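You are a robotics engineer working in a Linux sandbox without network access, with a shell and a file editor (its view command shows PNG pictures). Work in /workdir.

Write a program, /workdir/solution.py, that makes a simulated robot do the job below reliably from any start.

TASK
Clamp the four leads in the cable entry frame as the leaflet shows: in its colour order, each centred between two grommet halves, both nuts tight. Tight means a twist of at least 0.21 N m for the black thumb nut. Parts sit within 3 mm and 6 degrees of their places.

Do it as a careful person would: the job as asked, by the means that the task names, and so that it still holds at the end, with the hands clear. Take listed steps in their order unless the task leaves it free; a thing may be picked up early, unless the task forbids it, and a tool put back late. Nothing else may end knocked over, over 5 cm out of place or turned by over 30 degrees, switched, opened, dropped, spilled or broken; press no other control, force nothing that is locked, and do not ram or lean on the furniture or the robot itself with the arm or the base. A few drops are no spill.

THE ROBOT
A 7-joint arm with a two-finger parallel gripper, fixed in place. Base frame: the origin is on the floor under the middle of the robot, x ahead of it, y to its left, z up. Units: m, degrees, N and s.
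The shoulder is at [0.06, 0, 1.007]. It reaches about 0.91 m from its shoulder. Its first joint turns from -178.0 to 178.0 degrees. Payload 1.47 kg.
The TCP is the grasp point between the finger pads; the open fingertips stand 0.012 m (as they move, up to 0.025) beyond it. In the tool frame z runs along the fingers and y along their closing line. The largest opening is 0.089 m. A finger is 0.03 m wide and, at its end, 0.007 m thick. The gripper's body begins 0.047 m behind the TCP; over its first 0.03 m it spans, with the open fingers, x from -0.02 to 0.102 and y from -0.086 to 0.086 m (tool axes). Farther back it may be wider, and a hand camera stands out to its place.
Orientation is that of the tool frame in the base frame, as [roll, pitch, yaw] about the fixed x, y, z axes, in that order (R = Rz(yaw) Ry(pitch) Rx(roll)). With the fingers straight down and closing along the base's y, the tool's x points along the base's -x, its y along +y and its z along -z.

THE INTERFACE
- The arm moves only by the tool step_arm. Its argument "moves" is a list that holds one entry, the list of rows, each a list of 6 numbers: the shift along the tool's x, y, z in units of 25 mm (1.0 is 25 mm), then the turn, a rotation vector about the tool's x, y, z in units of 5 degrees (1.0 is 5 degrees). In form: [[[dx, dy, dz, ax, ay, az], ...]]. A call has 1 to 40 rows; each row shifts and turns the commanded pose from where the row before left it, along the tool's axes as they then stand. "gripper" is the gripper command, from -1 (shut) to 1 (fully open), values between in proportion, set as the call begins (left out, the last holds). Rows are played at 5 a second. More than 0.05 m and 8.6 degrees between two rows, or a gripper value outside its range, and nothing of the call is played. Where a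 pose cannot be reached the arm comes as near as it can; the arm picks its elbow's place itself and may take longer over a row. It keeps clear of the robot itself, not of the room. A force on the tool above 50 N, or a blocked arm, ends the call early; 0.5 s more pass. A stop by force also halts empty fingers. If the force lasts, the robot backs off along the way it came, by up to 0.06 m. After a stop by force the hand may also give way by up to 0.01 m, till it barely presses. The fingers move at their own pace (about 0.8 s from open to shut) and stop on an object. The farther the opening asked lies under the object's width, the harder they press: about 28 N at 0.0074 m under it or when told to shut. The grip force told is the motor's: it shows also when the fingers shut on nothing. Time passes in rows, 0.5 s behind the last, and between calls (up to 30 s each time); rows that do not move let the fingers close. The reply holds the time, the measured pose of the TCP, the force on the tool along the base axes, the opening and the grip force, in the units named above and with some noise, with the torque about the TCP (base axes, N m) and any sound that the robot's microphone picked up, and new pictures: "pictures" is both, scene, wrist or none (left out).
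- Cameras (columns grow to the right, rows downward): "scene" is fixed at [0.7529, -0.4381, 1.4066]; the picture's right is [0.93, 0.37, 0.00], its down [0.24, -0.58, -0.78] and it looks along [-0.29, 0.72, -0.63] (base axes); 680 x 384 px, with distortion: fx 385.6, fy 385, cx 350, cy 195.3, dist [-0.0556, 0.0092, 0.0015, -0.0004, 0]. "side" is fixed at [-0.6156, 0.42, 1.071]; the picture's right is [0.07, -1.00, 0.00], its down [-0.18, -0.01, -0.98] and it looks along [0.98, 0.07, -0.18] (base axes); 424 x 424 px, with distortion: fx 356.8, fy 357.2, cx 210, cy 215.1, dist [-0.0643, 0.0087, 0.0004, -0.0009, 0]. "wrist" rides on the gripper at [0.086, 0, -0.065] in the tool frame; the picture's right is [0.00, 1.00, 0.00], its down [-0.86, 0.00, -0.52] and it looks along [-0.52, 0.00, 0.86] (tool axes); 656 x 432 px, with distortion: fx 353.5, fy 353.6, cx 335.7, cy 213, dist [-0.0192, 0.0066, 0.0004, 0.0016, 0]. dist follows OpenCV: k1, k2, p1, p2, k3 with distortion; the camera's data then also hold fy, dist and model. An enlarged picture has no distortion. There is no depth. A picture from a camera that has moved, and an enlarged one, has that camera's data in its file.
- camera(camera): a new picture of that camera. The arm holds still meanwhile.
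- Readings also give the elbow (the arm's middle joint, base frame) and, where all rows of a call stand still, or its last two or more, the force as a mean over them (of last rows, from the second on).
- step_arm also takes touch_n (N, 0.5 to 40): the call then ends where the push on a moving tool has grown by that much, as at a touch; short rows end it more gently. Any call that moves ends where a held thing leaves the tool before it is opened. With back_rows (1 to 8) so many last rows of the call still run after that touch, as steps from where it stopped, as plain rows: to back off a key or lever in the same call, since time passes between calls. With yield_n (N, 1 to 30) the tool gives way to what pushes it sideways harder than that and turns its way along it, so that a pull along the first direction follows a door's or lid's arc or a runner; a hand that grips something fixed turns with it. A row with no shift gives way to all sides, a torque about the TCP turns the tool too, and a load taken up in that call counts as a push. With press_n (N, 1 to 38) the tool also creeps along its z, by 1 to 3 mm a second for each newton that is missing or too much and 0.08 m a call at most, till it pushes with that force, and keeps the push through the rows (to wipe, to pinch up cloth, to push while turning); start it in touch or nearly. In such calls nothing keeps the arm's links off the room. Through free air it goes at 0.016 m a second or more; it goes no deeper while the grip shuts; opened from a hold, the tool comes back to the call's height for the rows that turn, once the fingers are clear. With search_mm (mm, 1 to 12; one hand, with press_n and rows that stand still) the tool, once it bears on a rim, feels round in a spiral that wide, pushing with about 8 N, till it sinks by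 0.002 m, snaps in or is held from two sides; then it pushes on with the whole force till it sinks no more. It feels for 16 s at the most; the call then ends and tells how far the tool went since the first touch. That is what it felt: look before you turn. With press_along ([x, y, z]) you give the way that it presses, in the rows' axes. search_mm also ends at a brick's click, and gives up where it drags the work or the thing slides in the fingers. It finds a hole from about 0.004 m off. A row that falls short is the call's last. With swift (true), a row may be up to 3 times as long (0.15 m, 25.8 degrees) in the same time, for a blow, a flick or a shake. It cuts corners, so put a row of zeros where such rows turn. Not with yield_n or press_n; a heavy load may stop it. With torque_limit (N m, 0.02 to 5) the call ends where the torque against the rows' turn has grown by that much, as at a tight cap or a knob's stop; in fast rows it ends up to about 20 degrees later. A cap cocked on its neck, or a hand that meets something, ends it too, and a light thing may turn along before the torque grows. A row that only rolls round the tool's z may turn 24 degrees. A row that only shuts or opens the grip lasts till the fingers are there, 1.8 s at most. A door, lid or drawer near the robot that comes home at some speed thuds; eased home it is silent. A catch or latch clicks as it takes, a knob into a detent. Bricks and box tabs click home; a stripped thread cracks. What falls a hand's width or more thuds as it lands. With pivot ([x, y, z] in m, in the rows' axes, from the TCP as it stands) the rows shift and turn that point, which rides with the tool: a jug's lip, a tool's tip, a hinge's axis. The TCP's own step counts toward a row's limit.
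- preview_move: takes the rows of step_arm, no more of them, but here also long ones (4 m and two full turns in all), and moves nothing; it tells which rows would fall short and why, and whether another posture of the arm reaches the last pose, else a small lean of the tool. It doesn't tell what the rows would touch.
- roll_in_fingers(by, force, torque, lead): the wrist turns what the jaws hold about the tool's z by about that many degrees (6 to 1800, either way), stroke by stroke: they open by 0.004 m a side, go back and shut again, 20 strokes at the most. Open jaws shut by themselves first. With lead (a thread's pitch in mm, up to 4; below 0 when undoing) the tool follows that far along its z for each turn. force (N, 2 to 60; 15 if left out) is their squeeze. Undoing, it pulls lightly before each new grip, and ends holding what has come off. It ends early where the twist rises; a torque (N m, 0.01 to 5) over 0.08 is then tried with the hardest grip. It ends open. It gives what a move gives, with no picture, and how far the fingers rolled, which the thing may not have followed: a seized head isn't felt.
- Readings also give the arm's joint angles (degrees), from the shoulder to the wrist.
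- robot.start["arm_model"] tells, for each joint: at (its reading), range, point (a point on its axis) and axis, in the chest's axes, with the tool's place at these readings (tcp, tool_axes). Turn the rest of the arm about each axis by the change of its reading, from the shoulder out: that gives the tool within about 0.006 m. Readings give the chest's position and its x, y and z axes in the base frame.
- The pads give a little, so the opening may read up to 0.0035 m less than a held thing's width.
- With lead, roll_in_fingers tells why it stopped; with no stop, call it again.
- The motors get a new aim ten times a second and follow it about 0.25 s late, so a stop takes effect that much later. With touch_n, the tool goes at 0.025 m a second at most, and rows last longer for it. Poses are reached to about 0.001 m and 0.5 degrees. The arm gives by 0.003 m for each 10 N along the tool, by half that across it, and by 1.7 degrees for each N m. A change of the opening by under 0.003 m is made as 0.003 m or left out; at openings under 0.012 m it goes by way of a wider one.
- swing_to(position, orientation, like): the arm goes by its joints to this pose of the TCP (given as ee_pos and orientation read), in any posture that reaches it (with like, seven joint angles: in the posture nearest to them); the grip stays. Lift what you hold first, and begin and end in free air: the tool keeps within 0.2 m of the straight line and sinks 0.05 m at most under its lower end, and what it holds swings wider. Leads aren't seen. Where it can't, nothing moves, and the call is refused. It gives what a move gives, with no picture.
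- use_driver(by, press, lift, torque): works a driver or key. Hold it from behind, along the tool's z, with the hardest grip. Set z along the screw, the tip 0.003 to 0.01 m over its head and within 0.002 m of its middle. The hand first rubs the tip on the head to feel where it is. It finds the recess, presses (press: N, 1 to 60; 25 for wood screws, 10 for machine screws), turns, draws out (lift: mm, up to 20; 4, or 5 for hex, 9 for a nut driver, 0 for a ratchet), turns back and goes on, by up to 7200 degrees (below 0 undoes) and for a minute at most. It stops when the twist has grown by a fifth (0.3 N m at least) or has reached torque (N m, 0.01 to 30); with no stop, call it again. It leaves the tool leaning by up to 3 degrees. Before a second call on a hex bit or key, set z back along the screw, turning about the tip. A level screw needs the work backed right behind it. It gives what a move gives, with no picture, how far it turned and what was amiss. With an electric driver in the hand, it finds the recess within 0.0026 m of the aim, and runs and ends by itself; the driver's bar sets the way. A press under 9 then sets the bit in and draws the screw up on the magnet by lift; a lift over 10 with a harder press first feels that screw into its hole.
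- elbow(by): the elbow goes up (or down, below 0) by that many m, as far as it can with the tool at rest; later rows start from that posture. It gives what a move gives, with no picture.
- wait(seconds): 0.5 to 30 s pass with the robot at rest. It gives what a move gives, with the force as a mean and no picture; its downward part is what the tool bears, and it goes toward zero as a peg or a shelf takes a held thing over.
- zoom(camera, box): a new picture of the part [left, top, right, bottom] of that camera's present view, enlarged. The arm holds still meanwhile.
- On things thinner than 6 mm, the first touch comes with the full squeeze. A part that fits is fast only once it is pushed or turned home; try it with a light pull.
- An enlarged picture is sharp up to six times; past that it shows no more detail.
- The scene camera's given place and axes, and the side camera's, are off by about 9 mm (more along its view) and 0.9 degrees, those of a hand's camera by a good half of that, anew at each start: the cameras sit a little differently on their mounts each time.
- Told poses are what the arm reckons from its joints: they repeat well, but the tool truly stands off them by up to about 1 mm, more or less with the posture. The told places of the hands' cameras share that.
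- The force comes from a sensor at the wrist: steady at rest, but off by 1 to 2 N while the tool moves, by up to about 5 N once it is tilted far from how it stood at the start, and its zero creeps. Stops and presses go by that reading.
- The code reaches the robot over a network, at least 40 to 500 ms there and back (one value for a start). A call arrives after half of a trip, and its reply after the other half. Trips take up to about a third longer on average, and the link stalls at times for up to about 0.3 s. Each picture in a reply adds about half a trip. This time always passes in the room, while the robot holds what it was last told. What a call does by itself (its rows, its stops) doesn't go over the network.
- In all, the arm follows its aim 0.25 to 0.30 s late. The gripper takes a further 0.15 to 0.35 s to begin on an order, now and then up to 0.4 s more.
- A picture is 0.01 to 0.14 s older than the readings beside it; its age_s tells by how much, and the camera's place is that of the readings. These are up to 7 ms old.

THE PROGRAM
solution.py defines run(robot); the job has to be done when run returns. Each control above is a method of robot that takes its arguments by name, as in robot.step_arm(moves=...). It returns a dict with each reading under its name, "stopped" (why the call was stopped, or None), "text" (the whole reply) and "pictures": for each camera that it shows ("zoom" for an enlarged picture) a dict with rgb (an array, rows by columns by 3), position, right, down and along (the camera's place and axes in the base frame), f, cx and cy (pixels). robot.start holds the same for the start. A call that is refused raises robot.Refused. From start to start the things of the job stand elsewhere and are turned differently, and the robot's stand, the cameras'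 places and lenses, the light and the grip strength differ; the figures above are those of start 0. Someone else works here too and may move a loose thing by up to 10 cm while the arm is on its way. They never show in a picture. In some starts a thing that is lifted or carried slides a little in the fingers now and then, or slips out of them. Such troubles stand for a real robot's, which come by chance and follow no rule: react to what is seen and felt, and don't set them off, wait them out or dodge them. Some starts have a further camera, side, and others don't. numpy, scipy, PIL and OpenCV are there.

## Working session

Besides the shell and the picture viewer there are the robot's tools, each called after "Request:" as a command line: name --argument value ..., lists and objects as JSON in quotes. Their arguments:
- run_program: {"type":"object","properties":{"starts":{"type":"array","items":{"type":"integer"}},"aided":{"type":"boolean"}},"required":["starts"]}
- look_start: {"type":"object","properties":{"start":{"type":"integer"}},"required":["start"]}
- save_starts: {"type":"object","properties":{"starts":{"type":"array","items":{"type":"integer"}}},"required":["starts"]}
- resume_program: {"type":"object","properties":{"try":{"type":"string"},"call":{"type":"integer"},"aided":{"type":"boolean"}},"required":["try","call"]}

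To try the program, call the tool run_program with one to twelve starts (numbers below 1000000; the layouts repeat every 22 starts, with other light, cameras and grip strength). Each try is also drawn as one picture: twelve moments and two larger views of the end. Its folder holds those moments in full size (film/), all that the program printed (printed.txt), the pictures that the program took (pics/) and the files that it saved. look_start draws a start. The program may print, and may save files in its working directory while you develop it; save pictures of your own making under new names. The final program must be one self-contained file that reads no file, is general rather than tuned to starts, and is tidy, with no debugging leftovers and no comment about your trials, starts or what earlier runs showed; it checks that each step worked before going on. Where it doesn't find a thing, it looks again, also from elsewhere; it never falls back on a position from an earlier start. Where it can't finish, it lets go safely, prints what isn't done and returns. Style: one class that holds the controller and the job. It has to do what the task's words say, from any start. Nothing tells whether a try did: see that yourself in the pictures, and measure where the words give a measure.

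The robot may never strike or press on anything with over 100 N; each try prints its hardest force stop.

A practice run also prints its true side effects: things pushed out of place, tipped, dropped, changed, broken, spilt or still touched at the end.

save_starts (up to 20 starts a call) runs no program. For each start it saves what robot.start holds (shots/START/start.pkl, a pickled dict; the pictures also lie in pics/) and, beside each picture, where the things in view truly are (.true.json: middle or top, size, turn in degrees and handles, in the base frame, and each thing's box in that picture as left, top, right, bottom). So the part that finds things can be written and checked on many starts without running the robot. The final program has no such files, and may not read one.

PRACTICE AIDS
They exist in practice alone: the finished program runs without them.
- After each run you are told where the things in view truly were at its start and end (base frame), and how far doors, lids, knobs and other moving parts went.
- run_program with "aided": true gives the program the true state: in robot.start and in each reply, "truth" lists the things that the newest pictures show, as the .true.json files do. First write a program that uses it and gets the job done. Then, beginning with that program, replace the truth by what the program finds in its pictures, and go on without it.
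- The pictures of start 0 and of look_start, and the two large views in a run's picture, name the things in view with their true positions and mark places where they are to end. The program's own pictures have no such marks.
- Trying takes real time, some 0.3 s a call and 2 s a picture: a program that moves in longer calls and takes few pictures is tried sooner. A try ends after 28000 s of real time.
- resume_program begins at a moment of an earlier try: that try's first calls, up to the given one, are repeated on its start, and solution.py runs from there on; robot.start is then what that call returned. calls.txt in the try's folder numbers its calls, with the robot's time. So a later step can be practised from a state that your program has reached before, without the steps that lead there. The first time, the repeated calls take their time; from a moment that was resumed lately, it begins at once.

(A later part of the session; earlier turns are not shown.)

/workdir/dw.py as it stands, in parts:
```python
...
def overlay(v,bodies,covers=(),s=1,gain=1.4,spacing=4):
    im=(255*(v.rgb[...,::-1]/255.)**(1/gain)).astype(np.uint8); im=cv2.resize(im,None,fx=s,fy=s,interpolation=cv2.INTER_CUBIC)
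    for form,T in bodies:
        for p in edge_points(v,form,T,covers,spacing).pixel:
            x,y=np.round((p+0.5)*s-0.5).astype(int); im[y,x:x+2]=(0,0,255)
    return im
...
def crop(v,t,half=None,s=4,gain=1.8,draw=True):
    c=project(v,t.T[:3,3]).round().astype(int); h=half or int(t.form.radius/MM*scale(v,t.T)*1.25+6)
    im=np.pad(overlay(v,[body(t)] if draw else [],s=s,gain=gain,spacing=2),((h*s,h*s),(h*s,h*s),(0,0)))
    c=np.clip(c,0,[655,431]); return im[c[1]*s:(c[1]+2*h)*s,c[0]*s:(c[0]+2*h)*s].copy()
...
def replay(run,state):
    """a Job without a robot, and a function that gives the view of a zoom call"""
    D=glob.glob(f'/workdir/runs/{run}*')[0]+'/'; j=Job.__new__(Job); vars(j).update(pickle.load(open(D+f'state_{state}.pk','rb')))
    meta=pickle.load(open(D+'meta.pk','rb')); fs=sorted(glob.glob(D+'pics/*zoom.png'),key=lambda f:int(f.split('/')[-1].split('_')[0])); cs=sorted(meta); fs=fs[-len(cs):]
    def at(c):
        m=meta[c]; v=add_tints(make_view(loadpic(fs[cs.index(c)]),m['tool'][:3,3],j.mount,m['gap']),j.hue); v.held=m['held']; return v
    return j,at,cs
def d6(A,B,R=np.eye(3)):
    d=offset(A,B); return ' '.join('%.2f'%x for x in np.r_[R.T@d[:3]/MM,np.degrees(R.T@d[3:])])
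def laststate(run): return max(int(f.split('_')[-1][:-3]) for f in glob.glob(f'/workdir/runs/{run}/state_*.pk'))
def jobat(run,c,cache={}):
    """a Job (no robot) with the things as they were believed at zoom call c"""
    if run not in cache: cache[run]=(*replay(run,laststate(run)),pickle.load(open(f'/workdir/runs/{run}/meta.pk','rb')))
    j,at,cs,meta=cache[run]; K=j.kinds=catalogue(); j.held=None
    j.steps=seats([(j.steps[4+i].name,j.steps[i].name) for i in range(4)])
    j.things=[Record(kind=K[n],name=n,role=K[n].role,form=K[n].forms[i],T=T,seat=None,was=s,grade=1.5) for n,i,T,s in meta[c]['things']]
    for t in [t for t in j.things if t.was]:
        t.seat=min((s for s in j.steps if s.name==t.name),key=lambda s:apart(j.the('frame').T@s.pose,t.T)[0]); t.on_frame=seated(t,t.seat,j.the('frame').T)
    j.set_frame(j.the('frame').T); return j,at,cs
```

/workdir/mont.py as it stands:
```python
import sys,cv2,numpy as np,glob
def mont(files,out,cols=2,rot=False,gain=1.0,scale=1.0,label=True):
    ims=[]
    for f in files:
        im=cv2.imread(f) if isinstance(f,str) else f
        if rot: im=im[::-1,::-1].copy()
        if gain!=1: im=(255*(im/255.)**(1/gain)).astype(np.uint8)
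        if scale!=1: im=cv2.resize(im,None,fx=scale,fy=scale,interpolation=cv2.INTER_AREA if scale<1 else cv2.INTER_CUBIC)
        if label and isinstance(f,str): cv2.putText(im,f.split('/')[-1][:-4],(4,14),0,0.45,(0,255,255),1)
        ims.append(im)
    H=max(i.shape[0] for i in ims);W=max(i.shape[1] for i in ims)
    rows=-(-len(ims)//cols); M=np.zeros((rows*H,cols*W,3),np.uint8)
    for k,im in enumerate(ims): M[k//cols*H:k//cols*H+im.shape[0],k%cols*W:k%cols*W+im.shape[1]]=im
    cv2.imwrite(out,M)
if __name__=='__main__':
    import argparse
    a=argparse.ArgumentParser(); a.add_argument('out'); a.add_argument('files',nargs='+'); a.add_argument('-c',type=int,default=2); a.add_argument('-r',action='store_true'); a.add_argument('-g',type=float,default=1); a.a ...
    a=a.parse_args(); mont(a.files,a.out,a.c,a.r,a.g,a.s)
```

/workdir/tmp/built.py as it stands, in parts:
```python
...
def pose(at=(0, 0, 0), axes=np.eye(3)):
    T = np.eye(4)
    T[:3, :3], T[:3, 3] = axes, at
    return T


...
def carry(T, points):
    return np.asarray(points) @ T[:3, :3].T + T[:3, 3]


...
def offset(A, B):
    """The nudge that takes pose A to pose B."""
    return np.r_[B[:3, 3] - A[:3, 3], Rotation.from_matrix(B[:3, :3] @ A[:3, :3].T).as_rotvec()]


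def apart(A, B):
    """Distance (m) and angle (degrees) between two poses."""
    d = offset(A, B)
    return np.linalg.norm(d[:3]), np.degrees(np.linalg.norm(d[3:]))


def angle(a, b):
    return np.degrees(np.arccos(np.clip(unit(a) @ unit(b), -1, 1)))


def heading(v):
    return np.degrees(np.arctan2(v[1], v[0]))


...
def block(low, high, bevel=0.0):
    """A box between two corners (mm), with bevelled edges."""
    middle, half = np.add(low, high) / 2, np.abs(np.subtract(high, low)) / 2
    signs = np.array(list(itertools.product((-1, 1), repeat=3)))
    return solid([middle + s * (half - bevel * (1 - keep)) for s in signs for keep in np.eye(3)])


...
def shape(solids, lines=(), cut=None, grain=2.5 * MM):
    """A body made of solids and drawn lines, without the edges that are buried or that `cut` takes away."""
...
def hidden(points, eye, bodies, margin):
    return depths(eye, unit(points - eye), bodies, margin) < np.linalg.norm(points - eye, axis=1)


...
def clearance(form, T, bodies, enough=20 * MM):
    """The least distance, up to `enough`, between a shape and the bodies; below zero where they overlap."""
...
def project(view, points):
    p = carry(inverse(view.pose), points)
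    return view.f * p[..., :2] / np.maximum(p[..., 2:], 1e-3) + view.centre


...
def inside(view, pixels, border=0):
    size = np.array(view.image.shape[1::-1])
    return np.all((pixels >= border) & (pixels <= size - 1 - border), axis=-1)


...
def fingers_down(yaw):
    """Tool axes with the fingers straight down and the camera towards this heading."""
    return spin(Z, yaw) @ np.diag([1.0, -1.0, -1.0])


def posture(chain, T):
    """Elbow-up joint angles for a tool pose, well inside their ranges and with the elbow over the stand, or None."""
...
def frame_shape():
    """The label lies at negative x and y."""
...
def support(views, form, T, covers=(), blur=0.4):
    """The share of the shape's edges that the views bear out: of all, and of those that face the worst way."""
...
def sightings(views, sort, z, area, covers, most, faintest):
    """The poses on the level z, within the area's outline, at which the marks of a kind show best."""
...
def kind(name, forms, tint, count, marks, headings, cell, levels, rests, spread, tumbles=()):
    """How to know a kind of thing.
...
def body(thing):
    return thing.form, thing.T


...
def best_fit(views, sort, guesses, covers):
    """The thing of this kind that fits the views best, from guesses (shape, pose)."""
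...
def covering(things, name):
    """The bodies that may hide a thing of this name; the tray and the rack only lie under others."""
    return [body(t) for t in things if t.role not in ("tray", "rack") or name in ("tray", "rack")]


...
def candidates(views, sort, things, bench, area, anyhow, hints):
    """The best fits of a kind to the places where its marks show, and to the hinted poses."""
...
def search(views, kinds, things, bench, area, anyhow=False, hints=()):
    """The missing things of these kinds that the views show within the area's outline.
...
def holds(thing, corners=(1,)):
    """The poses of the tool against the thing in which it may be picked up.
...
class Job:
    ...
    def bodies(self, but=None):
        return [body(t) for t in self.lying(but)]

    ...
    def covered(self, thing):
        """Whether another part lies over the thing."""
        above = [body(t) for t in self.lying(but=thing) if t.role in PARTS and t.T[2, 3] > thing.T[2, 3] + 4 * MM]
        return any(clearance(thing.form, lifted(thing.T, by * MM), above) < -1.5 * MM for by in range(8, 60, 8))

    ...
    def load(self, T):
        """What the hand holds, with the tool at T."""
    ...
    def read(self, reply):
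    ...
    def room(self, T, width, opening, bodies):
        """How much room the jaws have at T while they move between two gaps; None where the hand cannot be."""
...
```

```bash
cd /workdir; sed -n '/^c7[2-9][0-9]/,/^c94/p' runs/044_start130/log.txt | grep -v -E "reseat|lead r" | cut -c1-200
```

```text
c724 t1220 picked d -0.49 -0.09 -0.38 -0.88 -0.51 0.00 gap 29.6
c726 t1223 !STOP swing_to the held thing left the tool
c726 t1223 !SOUND ['heard: thud']
c726 t1223 !TROUBLE travel the nut has slipped out of the fingers
c726 t1223 !recover 1
c729 t1228 !look_around 1
c735 t1235 !found ['nut r64 a26 z11.7 t179 g1.23'] missing []
c735 t1235 review 1
c741 t1251 find_frame d -0.01 -0.14 0.33 0.06 0.04 -0.11
c747 t1264 refit 2 nut r74 a9 z9.3 t0 g1.57 d 0.19 -0.45 1.12 -0.01 2.60 0.02
c747 t1264 plan nut 0.5s lean 8/8 extra 12 cost 33 pinch 0 at [-2.8 -2.8 -4.3]
c756 t1283 picked d -0.36 -0.04 -1.10 -0.21 -0.66 -0.00 gap 29.9
c760 t1288 load nut 0.32 -0.04 -0.32 -0.50 0.66 0.35 s0.62 w0.56 gap 29.9
c760 t1288 frame d -0.06 -0.37 -0.62 -0.14 -0.13 -0.03 z 0.21 s0.69 w0.65
c763 t1292 load nut -0.03 -0.01 0.01 -0.23 0.01 0.36 s0.61 w0.56 gap 29.9
c763 t1292 frame d -0.15 -0.12 0.08 0.01 -0.02 -0.03 z 0.29 s0.66 w0.62
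c768 t1301 STOP step_arm stopped in row 5: touch
c768 t1301    at [-100.6   -0.2   86.7] F [-0.1 -0.1  0.6] M [  9. -39. -10.]
c768 t1301 release at [-100.6   -0.2   86.7] F [-0.1 -0.1  0.6] M [  9. -39. -10.]
c772 t1306 frame d 0.17 -0.21 -0.34 -0.02 -0.00 -0.04 z -0.05 s0.65 w0.59
c772 t1306 refit 1 nut r54 a64 z87.3 t1 g1.66 d 0.15 -0.16 0.20 0.78 0.28 -0.00
c772 t1306 SEAT 15 nut 0.06 0.10 7.95 0.40 0.74 0.00
c778 t1314 refit 2 tray r65 a22 z0.4 t0 g1.55 d -0.20 -0.41 0.89 0.07 -0.05 0.08
c778 t1314 refit 2 nut r64 a26 z11.4 t180 g1.27 d 0.13 -0.28 -0.29 -0.58 -0.26 0.00
c778 t1314 plan nut 12.1s None
c778 t1314 !lay_ready
c778 t1314 !plan nut 16.7s lean 24/66 extra 12 cost 110 pinch 0 at [-7.   0.  -1.6]
c786 t1360 !TROUBLE pick the nut is not well in the hand
c786 t1360 !recover 1
c791 t1370 review 1
c797 t1377 find_frame d -0.10 0.75 0.78 0.03 0.06 0.03
c803 t1388 refit 2 tray r65 a22 z0.2 t0 g1.42 d -0.15 0.13 -0.20 0.12 -0.14 -0.31
c803 t1388 refit 2 nut r64 a26 z11.1 t180 g1.34 d -1.73 3.10 0.40 0.43 0.61 0.00
c803 t1388 plan nut 10.9s None
c803 t1388 !lay_ready
c803 t1388 !plan nut 11.7s lean 32/58 extra 12 cost 98 pinch 0 at [ 0.   0.  -4.2]
c812 t1431 picked d -0.02 -0.83 -0.63 -0.46 -0.07 0.00 gap 29.1
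c814 t1434 !REFUSED swing_to it found no way there; nothing moved {'position': [0.5122692861682754, 0.1446181718526994, 0.877324699881152], 'orientation': [180.0, -58.00000000000107, 26.16799210455281
c818 t1446 release at [293.6 -81.1  14. ] F [ 0.1 -0.1 -0.2] M [42.  6. 25.]
c827 t1459 refit 2 nut r50 a19 z13.4 t90 g1.48 d -1.45 2.45 -0.85 0.04 -0.09 1.68
c827 t1459 plan nut 0.1s lean 0/90 extra 12 cost 5 pinch 0 at [0.3 0.  0. ]
c836 t1477 picked d -0.18 -0.12 0.26 -0.12 0.23 -0.06 gap 28.9
c837 t1479 !REFUSED swing_to it found no way there; nothing moved {'position': [0.4500764847887115, 0.32107767768004425, 0.9225612987262138], 'orientation': [-41.83458232035281, -89.93600704612349, -4
c841 t1485 load nut -0.16 -0.01 0.02 0.07 0.06 0.21 s0.69 w0.62 gap 28.9
c841 t1485 !TROUBLE see_frame the frame is not where it was
c841 t1485 !recover 3
c842 t1488 review 3
c842 t1488 !REFUSED swing_to it found no way there; nothing moved {'position': [0.25790592940227286, 0.3658682859867204, 0.9383043926796345], 'orientation': [180.0, -41.29634413705857, 61.607001179201
c849 t1499 find_frame d -0.08 -0.09 0.05 0.03 0.00 0.07
c849 t1499 !put_away
c852 t1514 release at [294.4 -81.7  14.9] F [ 0.1  0.1 -0.2] M [-9.  9. -0.]
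c861 t1526 refit 2 nut r50 a18 z13.5 t90 g1.46 d 0.60 -1.03 -0.83 -0.02 0.07 0.08
c861 t1526 plan nut 0.1s lean 0/90 extra 12 cost 4 pinch 0 at [0.3 0.  0. ]
c870 t1544 picked d -0.56 -0.05 0.67 0.05 -0.16 -0.11 gap 28.9
c871 t1546 !REFUSED swing_to it found no way there; nothing moved {'position': [0.4675181460470944, 0.3295890552009182, 0.922610893504067], 'orientation': [26.81719002205719, -89.92624509773228, -69.6
c875 t1552 load nut -0.07 -0.06 0.38 -0.13 -0.33 -0.40 s0.70 w0.63 gap 28.9
c875 t1552 frame d -0.12 -0.32 -0.25 -0.03 -0.06 0.05 z 0.53 s0.65 w0.51
c878 t1558 load nut 0.03 0.01 -0.03 -0.20 -0.02 -0.05 s0.70 w0.63 gap 28.9
c878 t1558 frame d -0.07 0.08 -0.23 -0.02 -0.02 0.01 z 0.30 s0.68 w0.61
c881 t1565 STOP step_arm stopped in row 5: touch
c881 t1565    at [101.2  -0.1  86.4] F [ 0.  -0.   0.5] M [-14.   2.  10.]
c881 t1565 release at [101.2  -0.1  86.4] F [ 0.  -0.   0.5] M [-14.   2.  10.]
c885 t1570 !TROUBLE see_frame the frame is not where it was
c885 t1570 !recover 4
c889 t1578 review 4
c895 t1587 find_frame d 0.23 0.17 0.04 0.01 0.02 -0.14
c901 t1597 frame d -0.02 0.36 0.17 0.05 0.05 0.08 z 0.51 s0.66 w0.64
c901 t1597 refit 2 nut r52 a42 z87.2 t1 g1.64 d 0.42 -0.10 0.09 0.77 0.56 -0.00
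c901 t1597 SEAT 16 nut 0.06 -0.12 7.40 0.12 0.86 0.00
c901 t1597 review 0
c907 t1605 find_frame d -0.11 -0.48 -0.20 -0.04 -0.05 -0.03
c907 t1605 tighten
c912 t1614 frame d 0.46 -0.93 -0.84 -0.04 0.01 -0.12 z -0.53 s0.64 w0.55
c918 t1690 roll 1080.0 7 [0.3015, 0.4841, 0.8453] 175.2 [0.21, 0.09, -0.02]
c919 t1754 roll 880.0 6 [0.3008, 0.483, 0.8422] 158.1 [0.18, 0.07, -0.02]
c920 t1790 STOP roll_in_fingers the twist at the wrist rose to the torque asked for
c920 t1790 roll 206.0 4 [0.3009, 0.4832, 0.8416] -15.9 [0.18, 0.07, -0.01]
c927 t1798 frame d -0.39 0.91 0.46 0.06 0.01 0.10 z -0.07 s0.64 w0.60
c927 t1798 refit 2 nut r54 a64 z80.3 t1 g1.53 d 0.14 0.61 1.39 0.75 -0.03 -0.00
c927 t1798 SEAT 15 nut 0.07 -0.10 0.91 0.50 0.48 0.00
c927 t1798 tighten
c932 t1804 frame d 0.50 -0.13 -0.36 -0.04 -0.01 0.12 z -0.43 s0.65 w0.58
c938 t1880 roll 1090.0 7 [0.4485, 0.3455, 0.8452] 175.2 [0.12, 0.05, -0.01]
c939 t1942 roll 900.0 6 [0.4497, 0.3466, 0.8427] 175.7 [0.09, 0.03, -0.02]
c940 t1968 STOP roll_in_fingers the twist at the wrist rose to the torque asked for
```

```bash
cd /workdir; cat > tmp/a.py <<'E'
from dw import *
j,at,cs=jobat('044_start110',311)
print(cs[-8:])
ims=[]
for c in cs[-4:]:
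    v=at(c); j,_,_=jobat('044_start110',c)
    print(c,v.pose[:3,3],v.pose[:3,2])
    ims.append(overlay(v,[body(t) for t in j.things if t.role in('frame','lead') and (t.seat or t.role=='frame')],gain=1.6))
cv2.imwrite('tmp/a.jpg',np.vstack([np.hstack(ims[:2]),np.hstack(ims[2:])]))
print(offset(CAMERA,j.mount)*[1e3,1e3,1e3,57.3,57.3,57.3])
E
./py tmp/a.py
```

```text
[280, 291, 295, 298, 303, 311, 315, 318]
303 [0.1822 0.7174 0.8226] [-0.4688  0.7374 -0.4863]
311 [0.5375 0.4779 0.8983] [-0.864   0.2161 -0.4548]
315 [0.4944 0.5733 1.0429] [-0.286  -0.3715 -0.8833]
318 [0.4847 0.3394 1.0386] [ 0.1297  0.1362 -0.9822]
[-6.2592  3.3073 -1.0128  0.1704  0.3321  0.2976]
```

View /workdir/tmp/a.jpg

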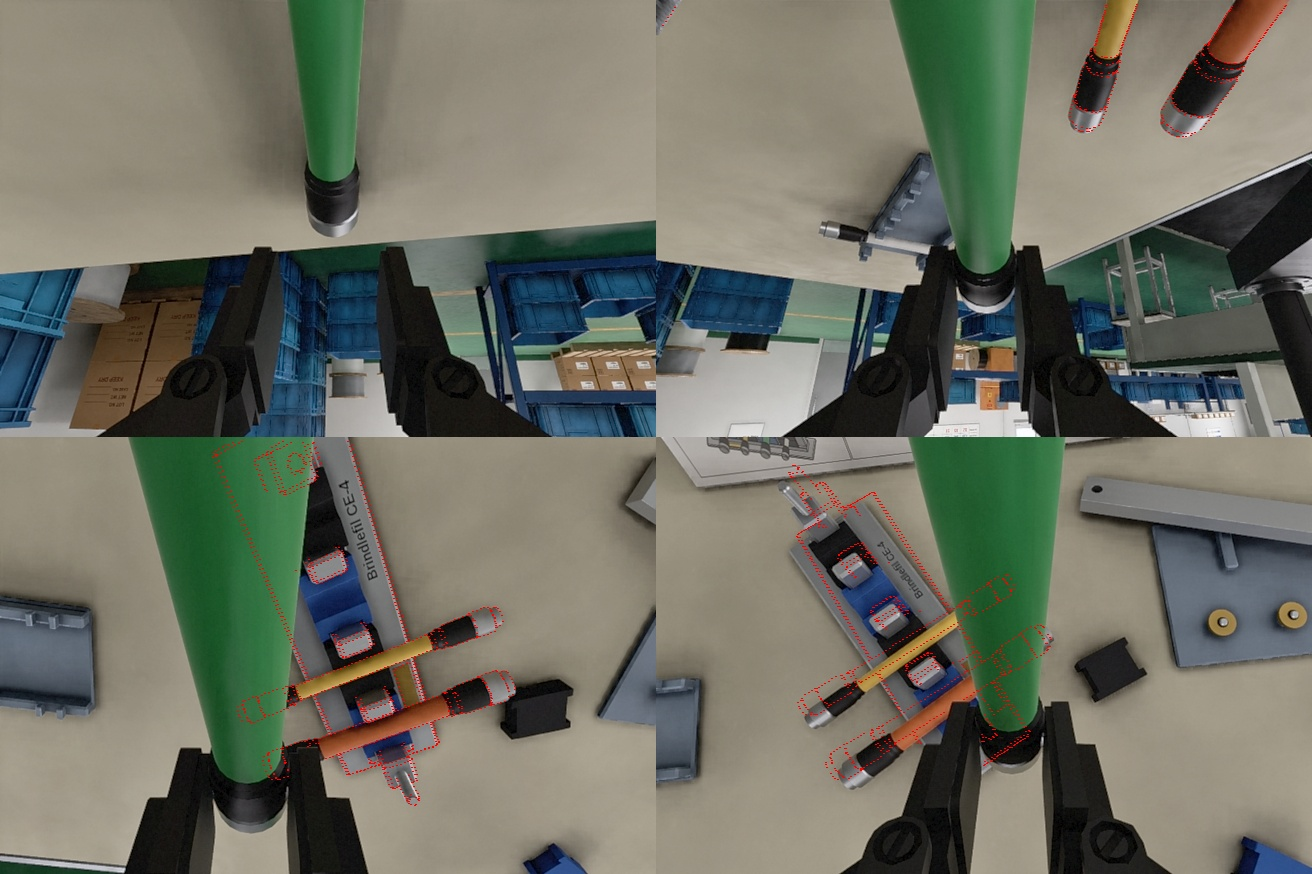

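```bash
cd /workdir; cat runs/044_start110/printed.txt | head; sed -n '311,326p' runs/044_start110/calls.txt | cut -c1-260; ls runs/044_start110/pics | tail -8; cat runs/044_start110/pics/$(ls runs/044_start110/pics | tail -2 | head -1); cat > tmp/a.py <<'E'
from dw import *
j,at,cs=jobat('044_start110',318)
v=at(318); F=j.the('frame')
T=F.T
for sh in [(0,0),(10,10),(-10,10),(10,-10),(-10,-10)]:
    T=fit([v],F.form,pose((sh[0]*MM,sh[1]*MM,0))@F.T,(15,15,.1,.05,.05,5),(10,8,6,5,4,3,2,1,.5))
    print(d6(F.T,T),support([v],F.form,T))
print(v.f,v.centre,at(315).f,at(315).centre, v.tool)
im=overlay(v,[body(t) for t in j.things if not t.seat and t.name!='green lead' and t.role!='frame'],gain=1.6,s=2)
cv2.imwrite('tmp/a.jpg',im)
E
./py tmp/a.py
```

```text
ABORT
fitted 4 tight 0 calls 354 t 501.3 real 491 cpu 50 troubles 12
311 446.6 s zoom
312 448.4 s step_arm
313 450.4 s swing_to
314 451.3 s step_arm
315 451.3 s zoom
316 453.9 s swing_to
317 454.8 s step_arm
318 454.9 s zoom
319 459.6 s swing_to
320 464.6 s step_arm
321 466.4 s step_arm
322 467.7 s step_arm
323 469.5 s step_arm
324 471.3 s step_arm
325 472.6 s step_arm
326 473.6 s step_arm
343_zoom.json
343_zoom.png
352_zoom.json
352_zoom.png
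356_zoom.json
356_zoom.png
359_zoom.json
359_zoom.png
{"position": [0.4584, 0.3807, 1.0437], "right": [0.6853, -0.7283, -0.0052], "down": [-0.7167, -0.6731, -0.182], "along": [0.1291, 0.1285, -0.9833], "f": 375.2, "cx": 363.4, "cy": 232.4, "age_s": 0.079}-4.92 -4.03 -0.11 -0.09 -0.03 3.66 (np.float64(0.49904821498433155), np.float64(0.47688846986468025))
3.96 11.23 -0.03 -0.02 0.00 -1.66 (np.float64(0.23640349161449753), np.float64(0.21717191936353672))
-11.65 5.10 -0.04 -0.03 0.01 -1.65 (np.float64(0.2971454471576386), np.float64(0.29413668014468186))
8.34 -7.64 -0.01 -0.01 -0.00 1.17 (np.float64(0.23833137701029128), np.float64(0.22782806514059434))
-6.88 -3.83 -0.01 -0.04 -0.03 2.07 (np.float64(0.42491438457471636), np.float64(0.3885693035905538))
375.2 [362.9 231.9] 442.6 [259.6 272.4] [[ 0.5466  0.6853  0.4812  0.4706]
 [ 0.5096 -0.7283  0.4582  0.3314]
 [ 0.6644 -0.0052 -0.7473  0.9363]
 [ 0.      0.      0.      1.    ]]
```

View /workdir/tmp/a.jpg

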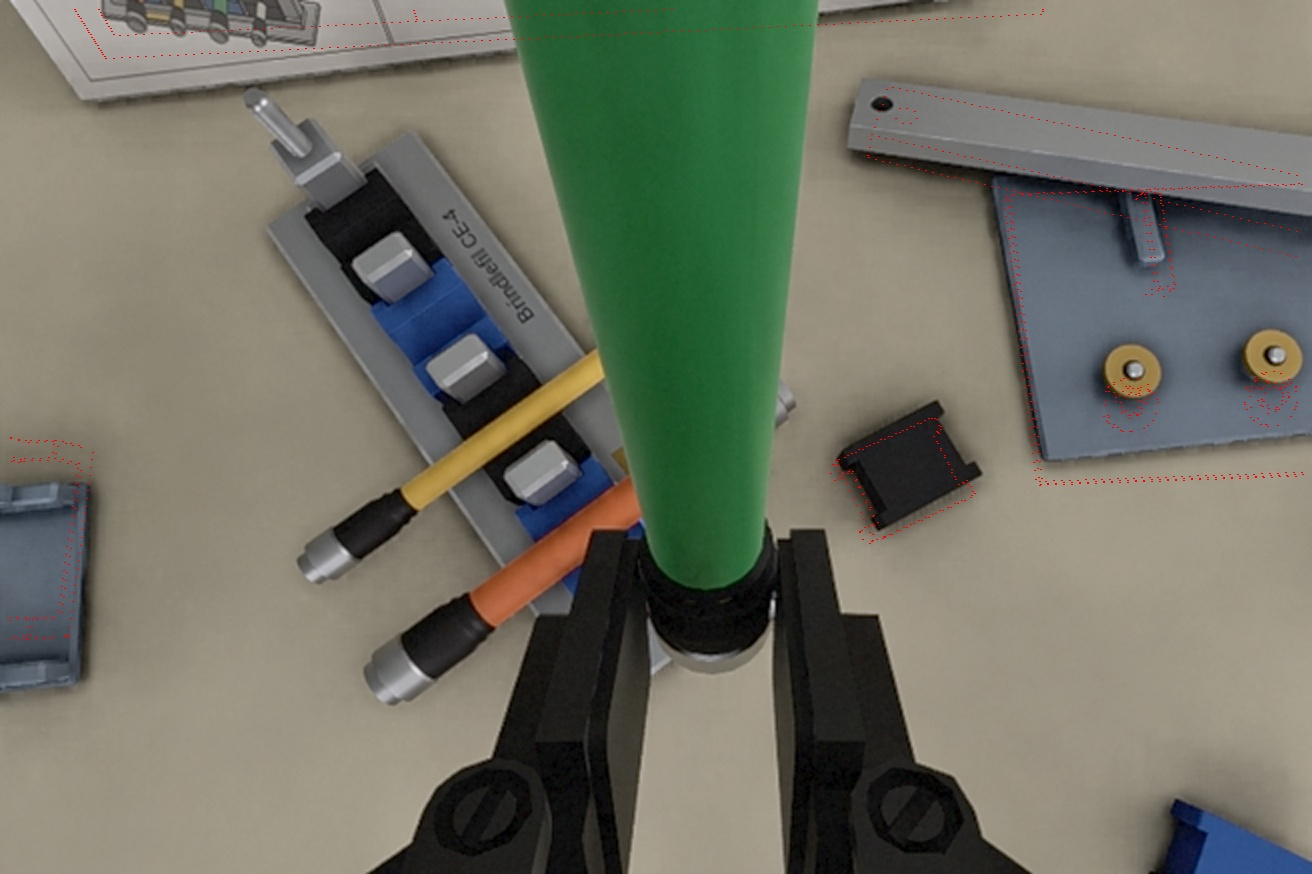

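```bash
cd /workdir; cat > tmp/a.py <<'E'
from dw import *
j,at,cs=jobat('044_start110',318)
print(j.chain.range.T)
for c in (311,315,318): print(c,posture(j.chain,at(c).tool))
for s in (311,324,327,354):
    k,_,_=replay('044_start110',s); print(s,k.joints,posture(k.chain,k.tool),k.tool[:3,3],k.tool[:3,2],k.gap)
    for t in k.things:
        if t.name=='green lead': print(t.T)
E
./py tmp/a.py; ./py -c "print(1)"; sed -n 1,3p py; grep -c . runs/044_start110/calls.txt
```

```text
[[-175. -116. -175.   -3. -175.  -95. -175.]
 [ 175.  118.  175.  181.  175.  178.  175.]]
311 [40.6796 55.4002  5.0822 49.6931 22.5733 93.0228 55.6983]
315 [53.1251 32.9889 -0.0028 71.1702 -0.0163 72.9872  0.1005]
318 [ 48.1064  -1.1378  -1.6384 140.9752  53.5854  -2.4123 -50.9765]
311 [39.9 55.3  6.8 50.  21.3 92.6 56.1] [40.6251 55.255   5.0988 49.9817 22.682  92.8362 55.5783] [0.4386 0.5056 0.8848] [-0.5177  0.1263 -0.8462] 0.0208
[[-0.8403  0.5419 -0.0174  0.1583]
 [-0.5422 -0.8398  0.027   0.7592]
 [ 0.      0.0321  0.9995  0.7526]
 [ 0.      0.      0.      1.    ]]
324 [ 53.1  15.4   2.1 160.3 -14.3 -54.3   0.9] [ 54.1777  15.4461   0.8518 160.2792 -14.7624 -54.3993   1.383 ] [0.2803 0.4242 0.876 ] [ 0.3031  0.798  -0.521 ] 0.0268
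[[ 0.9331  0.     -0.3596  0.2889]
 [-0.3596 -0.     -0.9331  0.4449]
 [-0.      1.     -0.      0.8264]
 [ 0.      0.      0.      1.    ]]
327 [ 53.1  15.5   2.1 160.3 -14.3 -54.4   0.9] [ 54.2981  15.5294   0.8418 160.2592 -14.5311 -54.4578   1.3463] [0.2804 0.4243 0.8757] [ 0.3045  0.7974 -0.521 ] 0.0883
[[ 0.9331  0.     -0.3596  0.2889]
 [-0.3596 -0.     -0.9331  0.4449]
 [-0.      1.     -0.      0.8264]
 [ 0.      0.      0.      1.    ]]
354 [ 53.1  15.5   2.1 160.3 -14.4 -54.4   0.9] [ 54.2981  15.5294   0.8418 160.2592 -14.5311 -54.4578   1.3463] [0.2804 0.4243 0.8757] [ 0.3045  0.7974 -0.521 ] 0.0883
[[ 0.9331  0.     -0.3596  0.2889]
 [-0.3596 -0.     -0.9331  0.4449]
 [-0.      1.     -0.      0.8264]
 [ 0.      0.      0.      1.    ]]
1
#!/bin/bash
cd /workdir; PYTHONPATH=/workdir:$PYTHONPATH exec python "$@"
354
```

View /workdir/runs/044_start110/film.png

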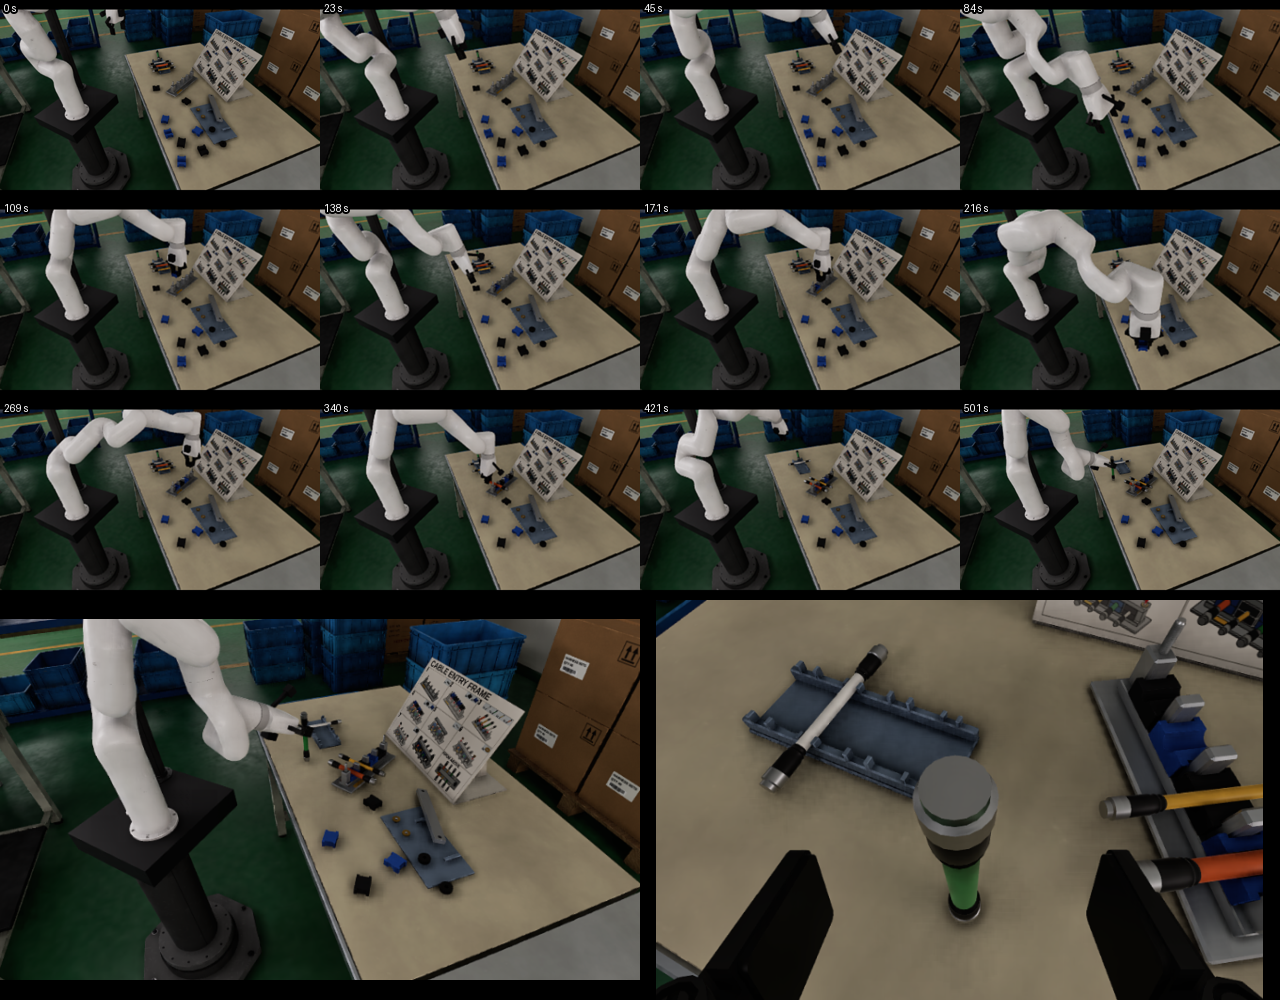

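```bash
cd /workdir; ./lg 044_start129 150 | grep -v SEAT | head -12; ls runs/044_start129 | tr '\n' ' '; cat > tmp/a.py <<'E'
from dw import *
j,at,cs=replay('044_start129',laststate('044_start129'))
bar=j.the('bar'); print(bar.T, j.bench, j.chain.shoulder, j.outline.round(2).tolist())
for t in j.things: print(t.name,t.T[:3,3].round(3),round(heading(t.T[:3,0])),round(clearance(*body(bar),[body(t)])/MM))
print(j.covered(bar))
hs=sorted(holds(bar),key=lambda h:h.cost)
oth=j.bodies(but=bar)
import collections
why=collections.Counter()
for h in hs[:400]:
    T=bar.T@h.pose; q=posture(j.chain,T)
    r=j.room(T,h.width,h.width+12*MM,oth)
    why[(h.fits,q is not None,r is not None)]+=1
print(why)
for r in np.arange(0.2,0.45,0.02):
    print(round(r,2),[posture(j.chain,pose((0.06+r,0,z),fingers_down(0))) for z in (0.75,0.87)])
E
./py tmp/a.py
```

```text
== 044_start129
c61 bench 0.7408 facing 5 missing [] weak []
c314 found ['yellow lead r50 a35 z22.0 t0 g1.53'] missing []
c426 centre
c463 load half -0.17 -0.06 4.93 0.10 -0.74 0.18 s0.56 w0.55 gap 32.8
c504 refit 2 bar r34 a-12 z7.4 t2 g1.17 d -1.08 0.39 -3.83 -5.81 -3.46 0.31
c663 drag
c663 TROUBLE drag no way to take the bar
c678 drag
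c678 TROUBLE drag no way to take the bar
c681 survey 3
c714 found [] missing []
calls.txt film film.png log.txt meta.pk ov pics printed.txt solution.py state_119.pk state_166.pk state_203.pk state_249.pk state_288.pk state_303.pk state_320.pk state_357.pk state_395.pk state_426.pk state_443.pk state_497.pk state_529.pk state_566.pk state_61.pk state_650.pk state_657.pk state_663.pk state_672.pk state_678.pk state_720.pk state_726.pk state_735.pk state_741.pk state_750.pk state_756.pk state_765.pk state_771.pk state_813.pk state_819.pk state_828.pk state_834.pk state_843.pk state_849.pk state_858.pk state_864.pk state_906.pk [[ 0.7642 -0.6436  0.0406  0.3877]
 [ 0.6449  0.7624 -0.0534 -0.0725]
 [ 0.0034  0.067   0.9977  0.7447]
 [ 0.      0.      0.      1.    ]] 0.7408103763118604 [ 0.0601 -0.0001  1.0069] [[0.8999999761581421, -0.5400000214576721], [0.9399999976158142, -0.33000001311302185], [0.9399999976158142, -0.15000000596046448], [0.9200000166893005, 0.3499999940395355], [0.8999999761581421, 0.5299999713897705], [0.8999999761581421, 0.5600000023841858], [0.7400000095367432, 0.6499999761581421], [0.699999988079071, 0.6600000262260437], [0.27000001072883606, 0.6600000262260437], [0.25999999046325684, 0.6499999761581421], [0.25999999046325684, -0.5400000214576721]]
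leaflet [0.681 0.053 0.746] -83 20
frame [0.491 0.091 0.741] 2 20
orange lead [0.418 0.088 0.777] -178 18
green lead [0.514 0.092 0.778] 2 20
white lead [0.562 0.094 0.778] -178 20
blue half [0.515 0.092 0.792] -177 20
blue half [0.418 0.088 0.769] 2 20
blue half [0.418 0.088 0.787] -178 20
blue half [0.514 0.092 0.77 ] 2 20
black half [0.562 0.094 0.788] -178 20
black half [0.466 0.09  0.788] -178 20
black half [0.562 0.094 0.77 ] 2 20
black half [0.466 0.09  0.77 ] 2 20
yellow lead [0.466 0.089 0.778] -178 17
bar [ 0.388 -0.073  0.745] 40 0
tray [ 0.541 -0.251  0.741] -90 20
rack [0.471 0.361 0.739] 90 20
nut [ 0.518 -0.265  0.753] 122 20
nut [ 0.512 -0.337  0.753] 100 20
washer [ 0.52  -0.163  0.751] 165 20
washer [ 0.508 -0.215  0.755] -75 20
True
Counter({(False, True, False): 257, (False, True, True): 68, (True, True, False): 57, (True, True, True): 18})
0.2 [None, None]
0.22 [None, None]
0.24 [array([  0.0493, -11.1811,  -0.0007, 175.1037,   0.0033,  16.0657,   0.0214]), None]
0.26 [array([  0.0469,  -7.432 ,  -0.0005, 171.2559,   0.0037,  16.1644,   0.0189]), array([  0.0434, -35.9721,   0.0007, 165.4629,  -0.0032,  50.4975,   0.0237])]
0.28 [array([  0.0446,  -4.0409,  -0.0003, 167.4092,   0.0038,  16.62  ,   0.0169]), array([  0.0416, -30.5722,   0.0006, 162.092 ,  -0.003 ,  48.4685,   0.0218])]
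0.3 [array([  0.0424,  -0.8987,  -0.0001, 163.5481,   0.0036,  17.3389,   0.0154]), array([  0.0401, -25.6168,   0.0005, 158.6218,  -0.0028,  46.9833,   0.0201])]
0.32 [array([  0.0405,   2.0668,   0.0001, 159.6604,   0.0032,  18.261 ,   0.0143]), array([  0.0387, -21.0227,   0.0004, 155.0588,  -0.0027,  45.9523,   0.0187])]
0.34 [array([  0.0389,   4.9064,   0.0002, 155.7357,   0.0027,  19.3462,   0.0134]), array([  0.0375, -16.7215,   0.0003, 151.4054,  -0.0026,  45.3045,   0.0174])]
0.36 [array([  0.0374,   7.6569,   0.0002, 151.7639,   0.0021,  20.5674,   0.0127]), array([  0.0364, -12.657 ,   0.0002, 147.6615,  -0.0025,  44.9838,   0.0163])]
0.38 [array([  0.0362,  10.3468,   0.0002, 147.7354,   0.0016,  21.9061,   0.0122]), array([  0.0353,  -8.7825,   0.0002, 143.8245,  -0.0024,  44.9463,   0.0154])]
0.4 [array([  0.0351,  12.9987,   0.0002, 143.6398,   0.0011,  23.3498,   0.0117]), array([  0.0344,  -5.0586,   0.0001, 139.8894,  -0.0023,  45.1574,   0.0145])]
0.42 [array([  0.0341,  15.6315,   0.0001, 139.4662,   0.0007,  24.8906,   0.0113]), array([  0.0335,  -1.4515,   0.    , 135.8493,  -0.0023,  45.5905,   0.0138])]
0.44 [array([  0.0332,  18.2619,   0.0001, 135.2025,   0.0003,  26.5239,   0.011 ]), array([  0.0327,   2.0682,  -0.    , 131.6948,  -0.0023,  46.2253,   0.0131])]
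```

```bash
cd /workdir; rm -rf tmp/src_v5; cp -r src tmp/src_v5; cat ed.py; cat > tmp/a.py <<'E'
from dw import *
apron=shape([block((-85,-92,0),(85,92,30))],grain=6*MM)
seen=set()
for d in sorted(glob.glob('runs/04[2-4]_start*')):
    n=int(d.split('start')[1])%22
    fs=sorted(int(f.split('_')[-1][:-3]) for f in glob.glob(d+'/state_*.pk'))
    if not fs or n in seen: continue
    j=pickle.load(open(f'{d}/state_{fs[0]}.pk','rb'))
    F=[t for t in j['things'] if t.name=='frame']
    if not F: continue
    seen.add(n)
    print(n,d,[(t.name,round(c/MM)) for t in j['things'] if t.role!='frame' for c in [clearance(apron,F[0].T,[body(t)])] if c<10*MM])
print(sorted(set(range(22))-seen))
E
./py tmp/a.py
```

```text
"""dev: small edit helpers"""
class F:
    def __init__(s,n): s.p=f'/workdir/src/{n}.py' if '.' not in n else '/workdir/'+n; s.s=open(s.p).read()
    def sub(s,a,b):
        assert s.s.count(a)==1,(a,s.s.count(a)); s.s=s.s.replace(a,b); open(s.p,'w').write(s.s); return s
    def rep(s,a,b,new):
        i=s.s.index(a); k=s.s.index(b,i+1) if b else len(s.s); s.s=s.s[:i]+new+s.s[k:]; open(s.p,'w').write(s.s); return s
1 runs/042_start45 []
7 runs/042_start51 [('rack', 1)]
11 runs/042_start55 [('rack', 2)]
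13 runs/042_start57 []
16 runs/042_start60 [('yellow lead', -5)]
18 runs/042_start62 [('yellow lead', 9)]
0 runs/042_start66 []
2 runs/042_start68 []
3 runs/042_start69 []
4 runs/042_start70 []
5 runs/042_start71 []
12 runs/043_start100 [('blue half', -5)]
14 runs/043_start102 []
15 runs/043_start103 []
17 runs/043_start105 [('bar', -11), ('blue half', 8)]
21 runs/043_start109 []
8 runs/043_start96 []
10 runs/043_start98 [('yellow lead', -6), ('black half', -10)]
6 runs/044_start116 []
9 runs/044_start119 []
19 runs/044_start129 [('bar', -11)]
20 runs/044_start130 [('blue half', -14)]
[]
```

```bash
cd /workdir; cat > tmp/a.py <<'E'
from dw import *
run='044_start114'
j,at,cs=jobat(run,842)
print([c for c in cs if 800<c<1300])
meta=pickle.load(open(f'runs/{run}/meta.pk','rb'))
W=[T for n,i,T,s in meta[1712]['things'] if n=='washer' and not s][0]; print(W)
t=Record(form=j.kinds['washer'].forms[0],T=W)
ims=[]
for c in cs:
    if 800<c<1720:
        v=at(c); p=project(v,W[:3,3])
        if inside(v,p,10) and not hidden(W[None,:3,3],v.pose[:3,3],v.covers,0)[0]:
            im=cv2.resize(crop(v,t,half=None,s=4,draw=False),(150,150)); cv2.putText(im,str(c),(2,14),0,.5,(255,255,255)); ims.append(im)
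ims=ims[:48]; ims+=[ims[0]*0]*(-len(ims)%8)
cv2.imwrite('tmp/a.jpg',np.vstack([np.hstack(ims[i:i+8]) for i in range(0,len(ims),8)]))
E
./py tmp/a.py
```

```text
[812, 815, 818, 821, 824, 827, 830, 833, 836, 839, 842, 845, 848, 851, 854, 859, 867, 870, 884, 902, 916, 920, 923, 926, 929, 932, 935, 938, 941, 944, 947, 950, 953, 956, 959, 962, 965, 968, 971, 974, 977, 980, 983, 986, 989, 992, 995, 998, 1001, 1004, 1010, 1013, 1016, 1019, 1022, 1025, 1028, 1031, 1034, 1037, 1040, 1043, 1046, 1049, 1052, 1055, 1058, 1061, 1064, 1067, 1070, 1073, 1076, 1079, 1082, 1085, 1088, 1091, 1097, 1100, 1103, 1106, 1109, 1112, 1115, 1118, 1124, 1127, 1130, 1133, 1136, 1139, 1142, 1145, 1148, 1151, 1154, 1157, 1160, 1163, 1166, 1169, 1172, 1175, 1178, 1181, 1184, 1187, 1190, 1193, 1196, 1199, 1202, 1205, 1208, 1211, 1214, 1217, 1220, 1223, 1226, 1229, 1232, 1235, 1238, 1241, 1244, 1247, 1250, 1253, 1259, 1262, 1265, 1268, 1271, 1274, 1277, 1280, 1283, 1286, 1289, 1292, 1295, 1298]
[[-0.0065  0.9965  0.0833  0.7107]
 [-0.0778 -0.0835  0.9935  0.2669]
 [ 0.9969  0.      0.0781  0.7549]
 [ 0.      0.      0.      1.    ]]
```

View /workdir/tmp/a.jpg

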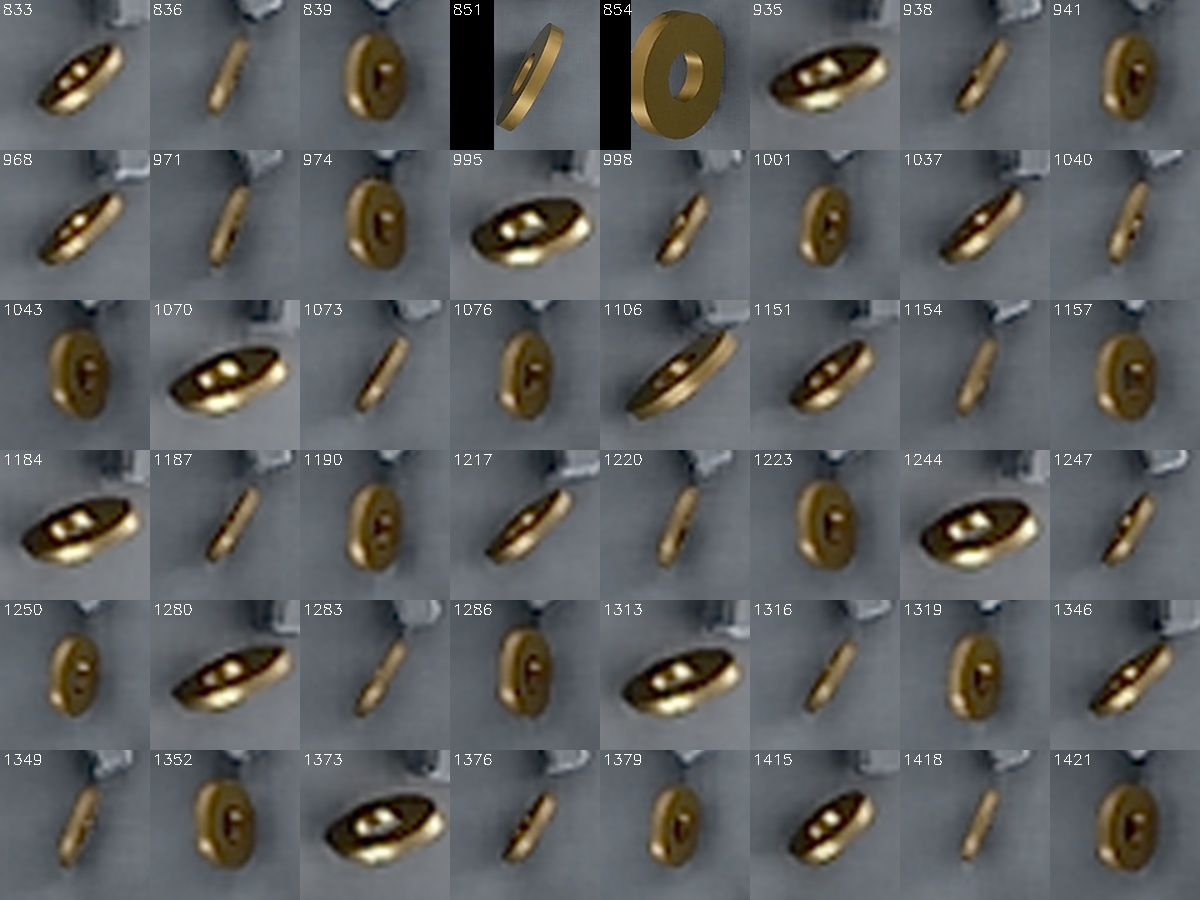

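```bash
cd /workdir; cat > t_edge.py <<'E'
from dw import *
run='044_start114'
j,at,cs=jobat(run,947)
meta=pickle.load(open(f'runs/{run}/meta.pk','rb'))
W=[T for n,i,T,s in meta[1712]['things'] if n=='washer' and not s][0]
sort=j.kinds['washer']
for a,b in ((812,842),(920,944),(947,977),(980,1004),(1016,1046)):
    views=[at(c) for c in cs if a<=c<=b]
    things=j.things
    masks=[body(t) for t in things if t.kind.tint == sort.tint or t.role == "lead"]
    if len(sys.argv)>1:
        for z in (.01,.024):
            print(z,[(round(float(s),2),round(np.hypot(*(T-W)[:2,3])/MM)) for s,T in sightings(views,sort,j.bench+z,j.outline,masks,7,.03)])
    t0=time.time()
    c=candidates(views,sort,things,j.bench,j.outline,True,[])
    print(a,len(views),[(round(float(t.grade),2),round(apart(t.T,W)[0]/MM),round(angle(t.T[:3,2],Z))) for t in c],'true',round(best_fit(views,sort,[(sort.forms[0],W)],covering(things,'washer')).grade,2),'%.1fs'%(time.time()-t0))
E
./py t_edge.py v
```

```text
0.01 [(0.89, 61), (0.44, 286), (0.31, 285), (0.3, 285), (0.23, 5), (0.19, 396), (0.17, 318)]
0.024 [(0.82, 62), (0.31, 284), (0.3, 285), (0.25, 392), (0.24, 279), (0.22, 5), (0.19, 308)]
812 11 [(1.46, 61, 8), (1.48, 61, 7)] true 1.19 1.6s
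0.01 [(0.55, 290), (0.44, 288), (0.36, 289), (0.3, 297), (0.23, 2), (0.23, 401), (0.19, 381)]
0.024 [(0.5, 283), (0.38, 284), (0.3, 286), (0.26, 399), (0.25, 5), (0.22, 280), (0.18, 389)]
920 9 [(1.08, 287, 12), (1.12, 288, 12), (1.09, 287, 14)] true 1.1 5.2s
0.01 [(0.43, 285), (0.42, 284), (0.26, 5), (0.25, 408), (0.23, 287), (0.21, 496), (0.21, 286)]
0.024 [(0.4, 279), (0.36, 285), (0.24, 6), (0.23, 392), (0.23, 282), (0.21, 495), (0.2, 298)]
947 11 [(1.08, 290, 13), (1.12, 287, 52)] true 1.22 6.5s
0.01 [(0.57, 290), (0.45, 284), (0.33, 288), (0.22, 399), (0.22, 1), (0.18, 308), (0.18, 378)]
0.024 [(0.56, 284), (0.32, 277), (0.26, 396), (0.25, 5), (0.2, 278), (0.17, 302), (0.15, 500)]
980 9 [(1.12, 284, 27), (0.95, 284, 22), (0.94, 283, 32)] true 1.06 6.6s
0.01 [(0.44, 285), (0.39, 282), (0.25, 409), (0.25, 283), (0.24, 5), (0.22, 496), (0.17, 300)]
0.024 [(0.41, 279), (0.37, 283), (0.26, 394), (0.24, 285), (0.23, 493), (0.22, 5), (0.2, 298)]
1016 11 [(1.1, 287, 53), (1.03, 286, 46)] true 1.15 8.4s
```

```bash
cd /workdir; cat > tmp/a.py <<'E'
from dw import *
import re
rows=[]
for d in sorted(glob.glob('runs/04[34]_start*')):
    run=d.split('/')[1]
    try: meta=pickle.load(open(d+'/meta.pk','rb')); j=pickle.load(open(f'{d}/state_{laststate(run)}.pk','rb'))
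    except Exception as e: continue
    form=frame_shape() if not rows else form
    L=open(d+'/log.txt').read().split('\n')
    for i,l in enumerate(L):
        if re.search(r' !?load ',l):
            c=int(l.split()[0][1:]); m=meta[c]; F=[T for n,_,T,s in m['things'] if n=='frame'][0]
            px=project(Record(pose=m['tool']@j['mount'],**j['lens']),carry(F,form.points))
            share=np.all((px>0)&(px<(656,432)),axis=1).mean()
            w=re.search(r' w([0-9.]+)',L[i+1]); rows.append((share,float(w.group(1)) if w else -1,run,c,m['held'][0],round(angle(m['tool'][:3,2],-Z))))
rows.sort()
for r in rows[:25]: print('%.2f %.2f'%r[:2],*r[2:])
print(len(rows)); print([('%.2f %.2f'%r[:2],*r[2:]) for r in sorted(rows,key=lambda r:r[1])[:10]])
E
./py tmp/a.py
```

```text
0.01 -1.00 044_start110 311 green lead 32
0.28 0.63 044_start130 314 green lead 24
0.30 0.65 044_start119 757 nut 32
0.34 0.64 044_start119 760 nut 30
0.34 0.63 044_start119 770 nut 30
0.35 0.69 044_start130 317 green lead 23
0.40 0.67 043_start105 306 green lead 16
0.42 0.58 044_start120 616 washer 39
0.43 0.54 043_start109 756 washer 0
0.43 0.63 043_start109 820 nut 0
0.43 0.66 043_start109 823 nut 0
0.43 0.58 043_start109 759 washer 0
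0.44 0.60 043_start105 303 green lead 16
0.44 0.60 044_start120 605 washer 34
0.44 0.65 044_start118 810 washer 0
0.44 0.67 044_start116 770 nut 1
0.45 0.63 044_start118 901 nut 1
0.45 0.53 044_start120 645 washer 0
0.45 0.57 043_start95 1038 nut 0
0.45 0.57 044_start118 884 nut 0
0.45 0.61 044_start118 887 nut 0
0.45 0.61 044_start118 921 nut 1
0.45 0.62 043_start95 1041 nut 0
0.45 0.62 044_start116 767 nut 0
0.45 0.63 044_start116 575 washer 0
895
[('0.01 -1.00', '044_start110', 311, 'green lead', 32), ('0.60 -1.00', '044_start130', 841, 'nut', 90), ('0.91 0.44', '043_start95', 1232, 'nut', 1), ('0.91 0.45', '043_start95', 1251, 'nut', 1), ('0.91 0.46', '043_start95', 1200, 'nut', 0), ('0.94 0.47', '044_start120', 677, 'nut', 0), ('0.56 0.49', '044_start129', 80, 'blue half', 0), ('0.91 0.49', '043_start95', 1211, 'nut', 0), ('0.96 0.49', '043_start95', 828, 'washer', 0), ('0.96 0.49', '043_start95', 1197, 'nut', 0)]
```

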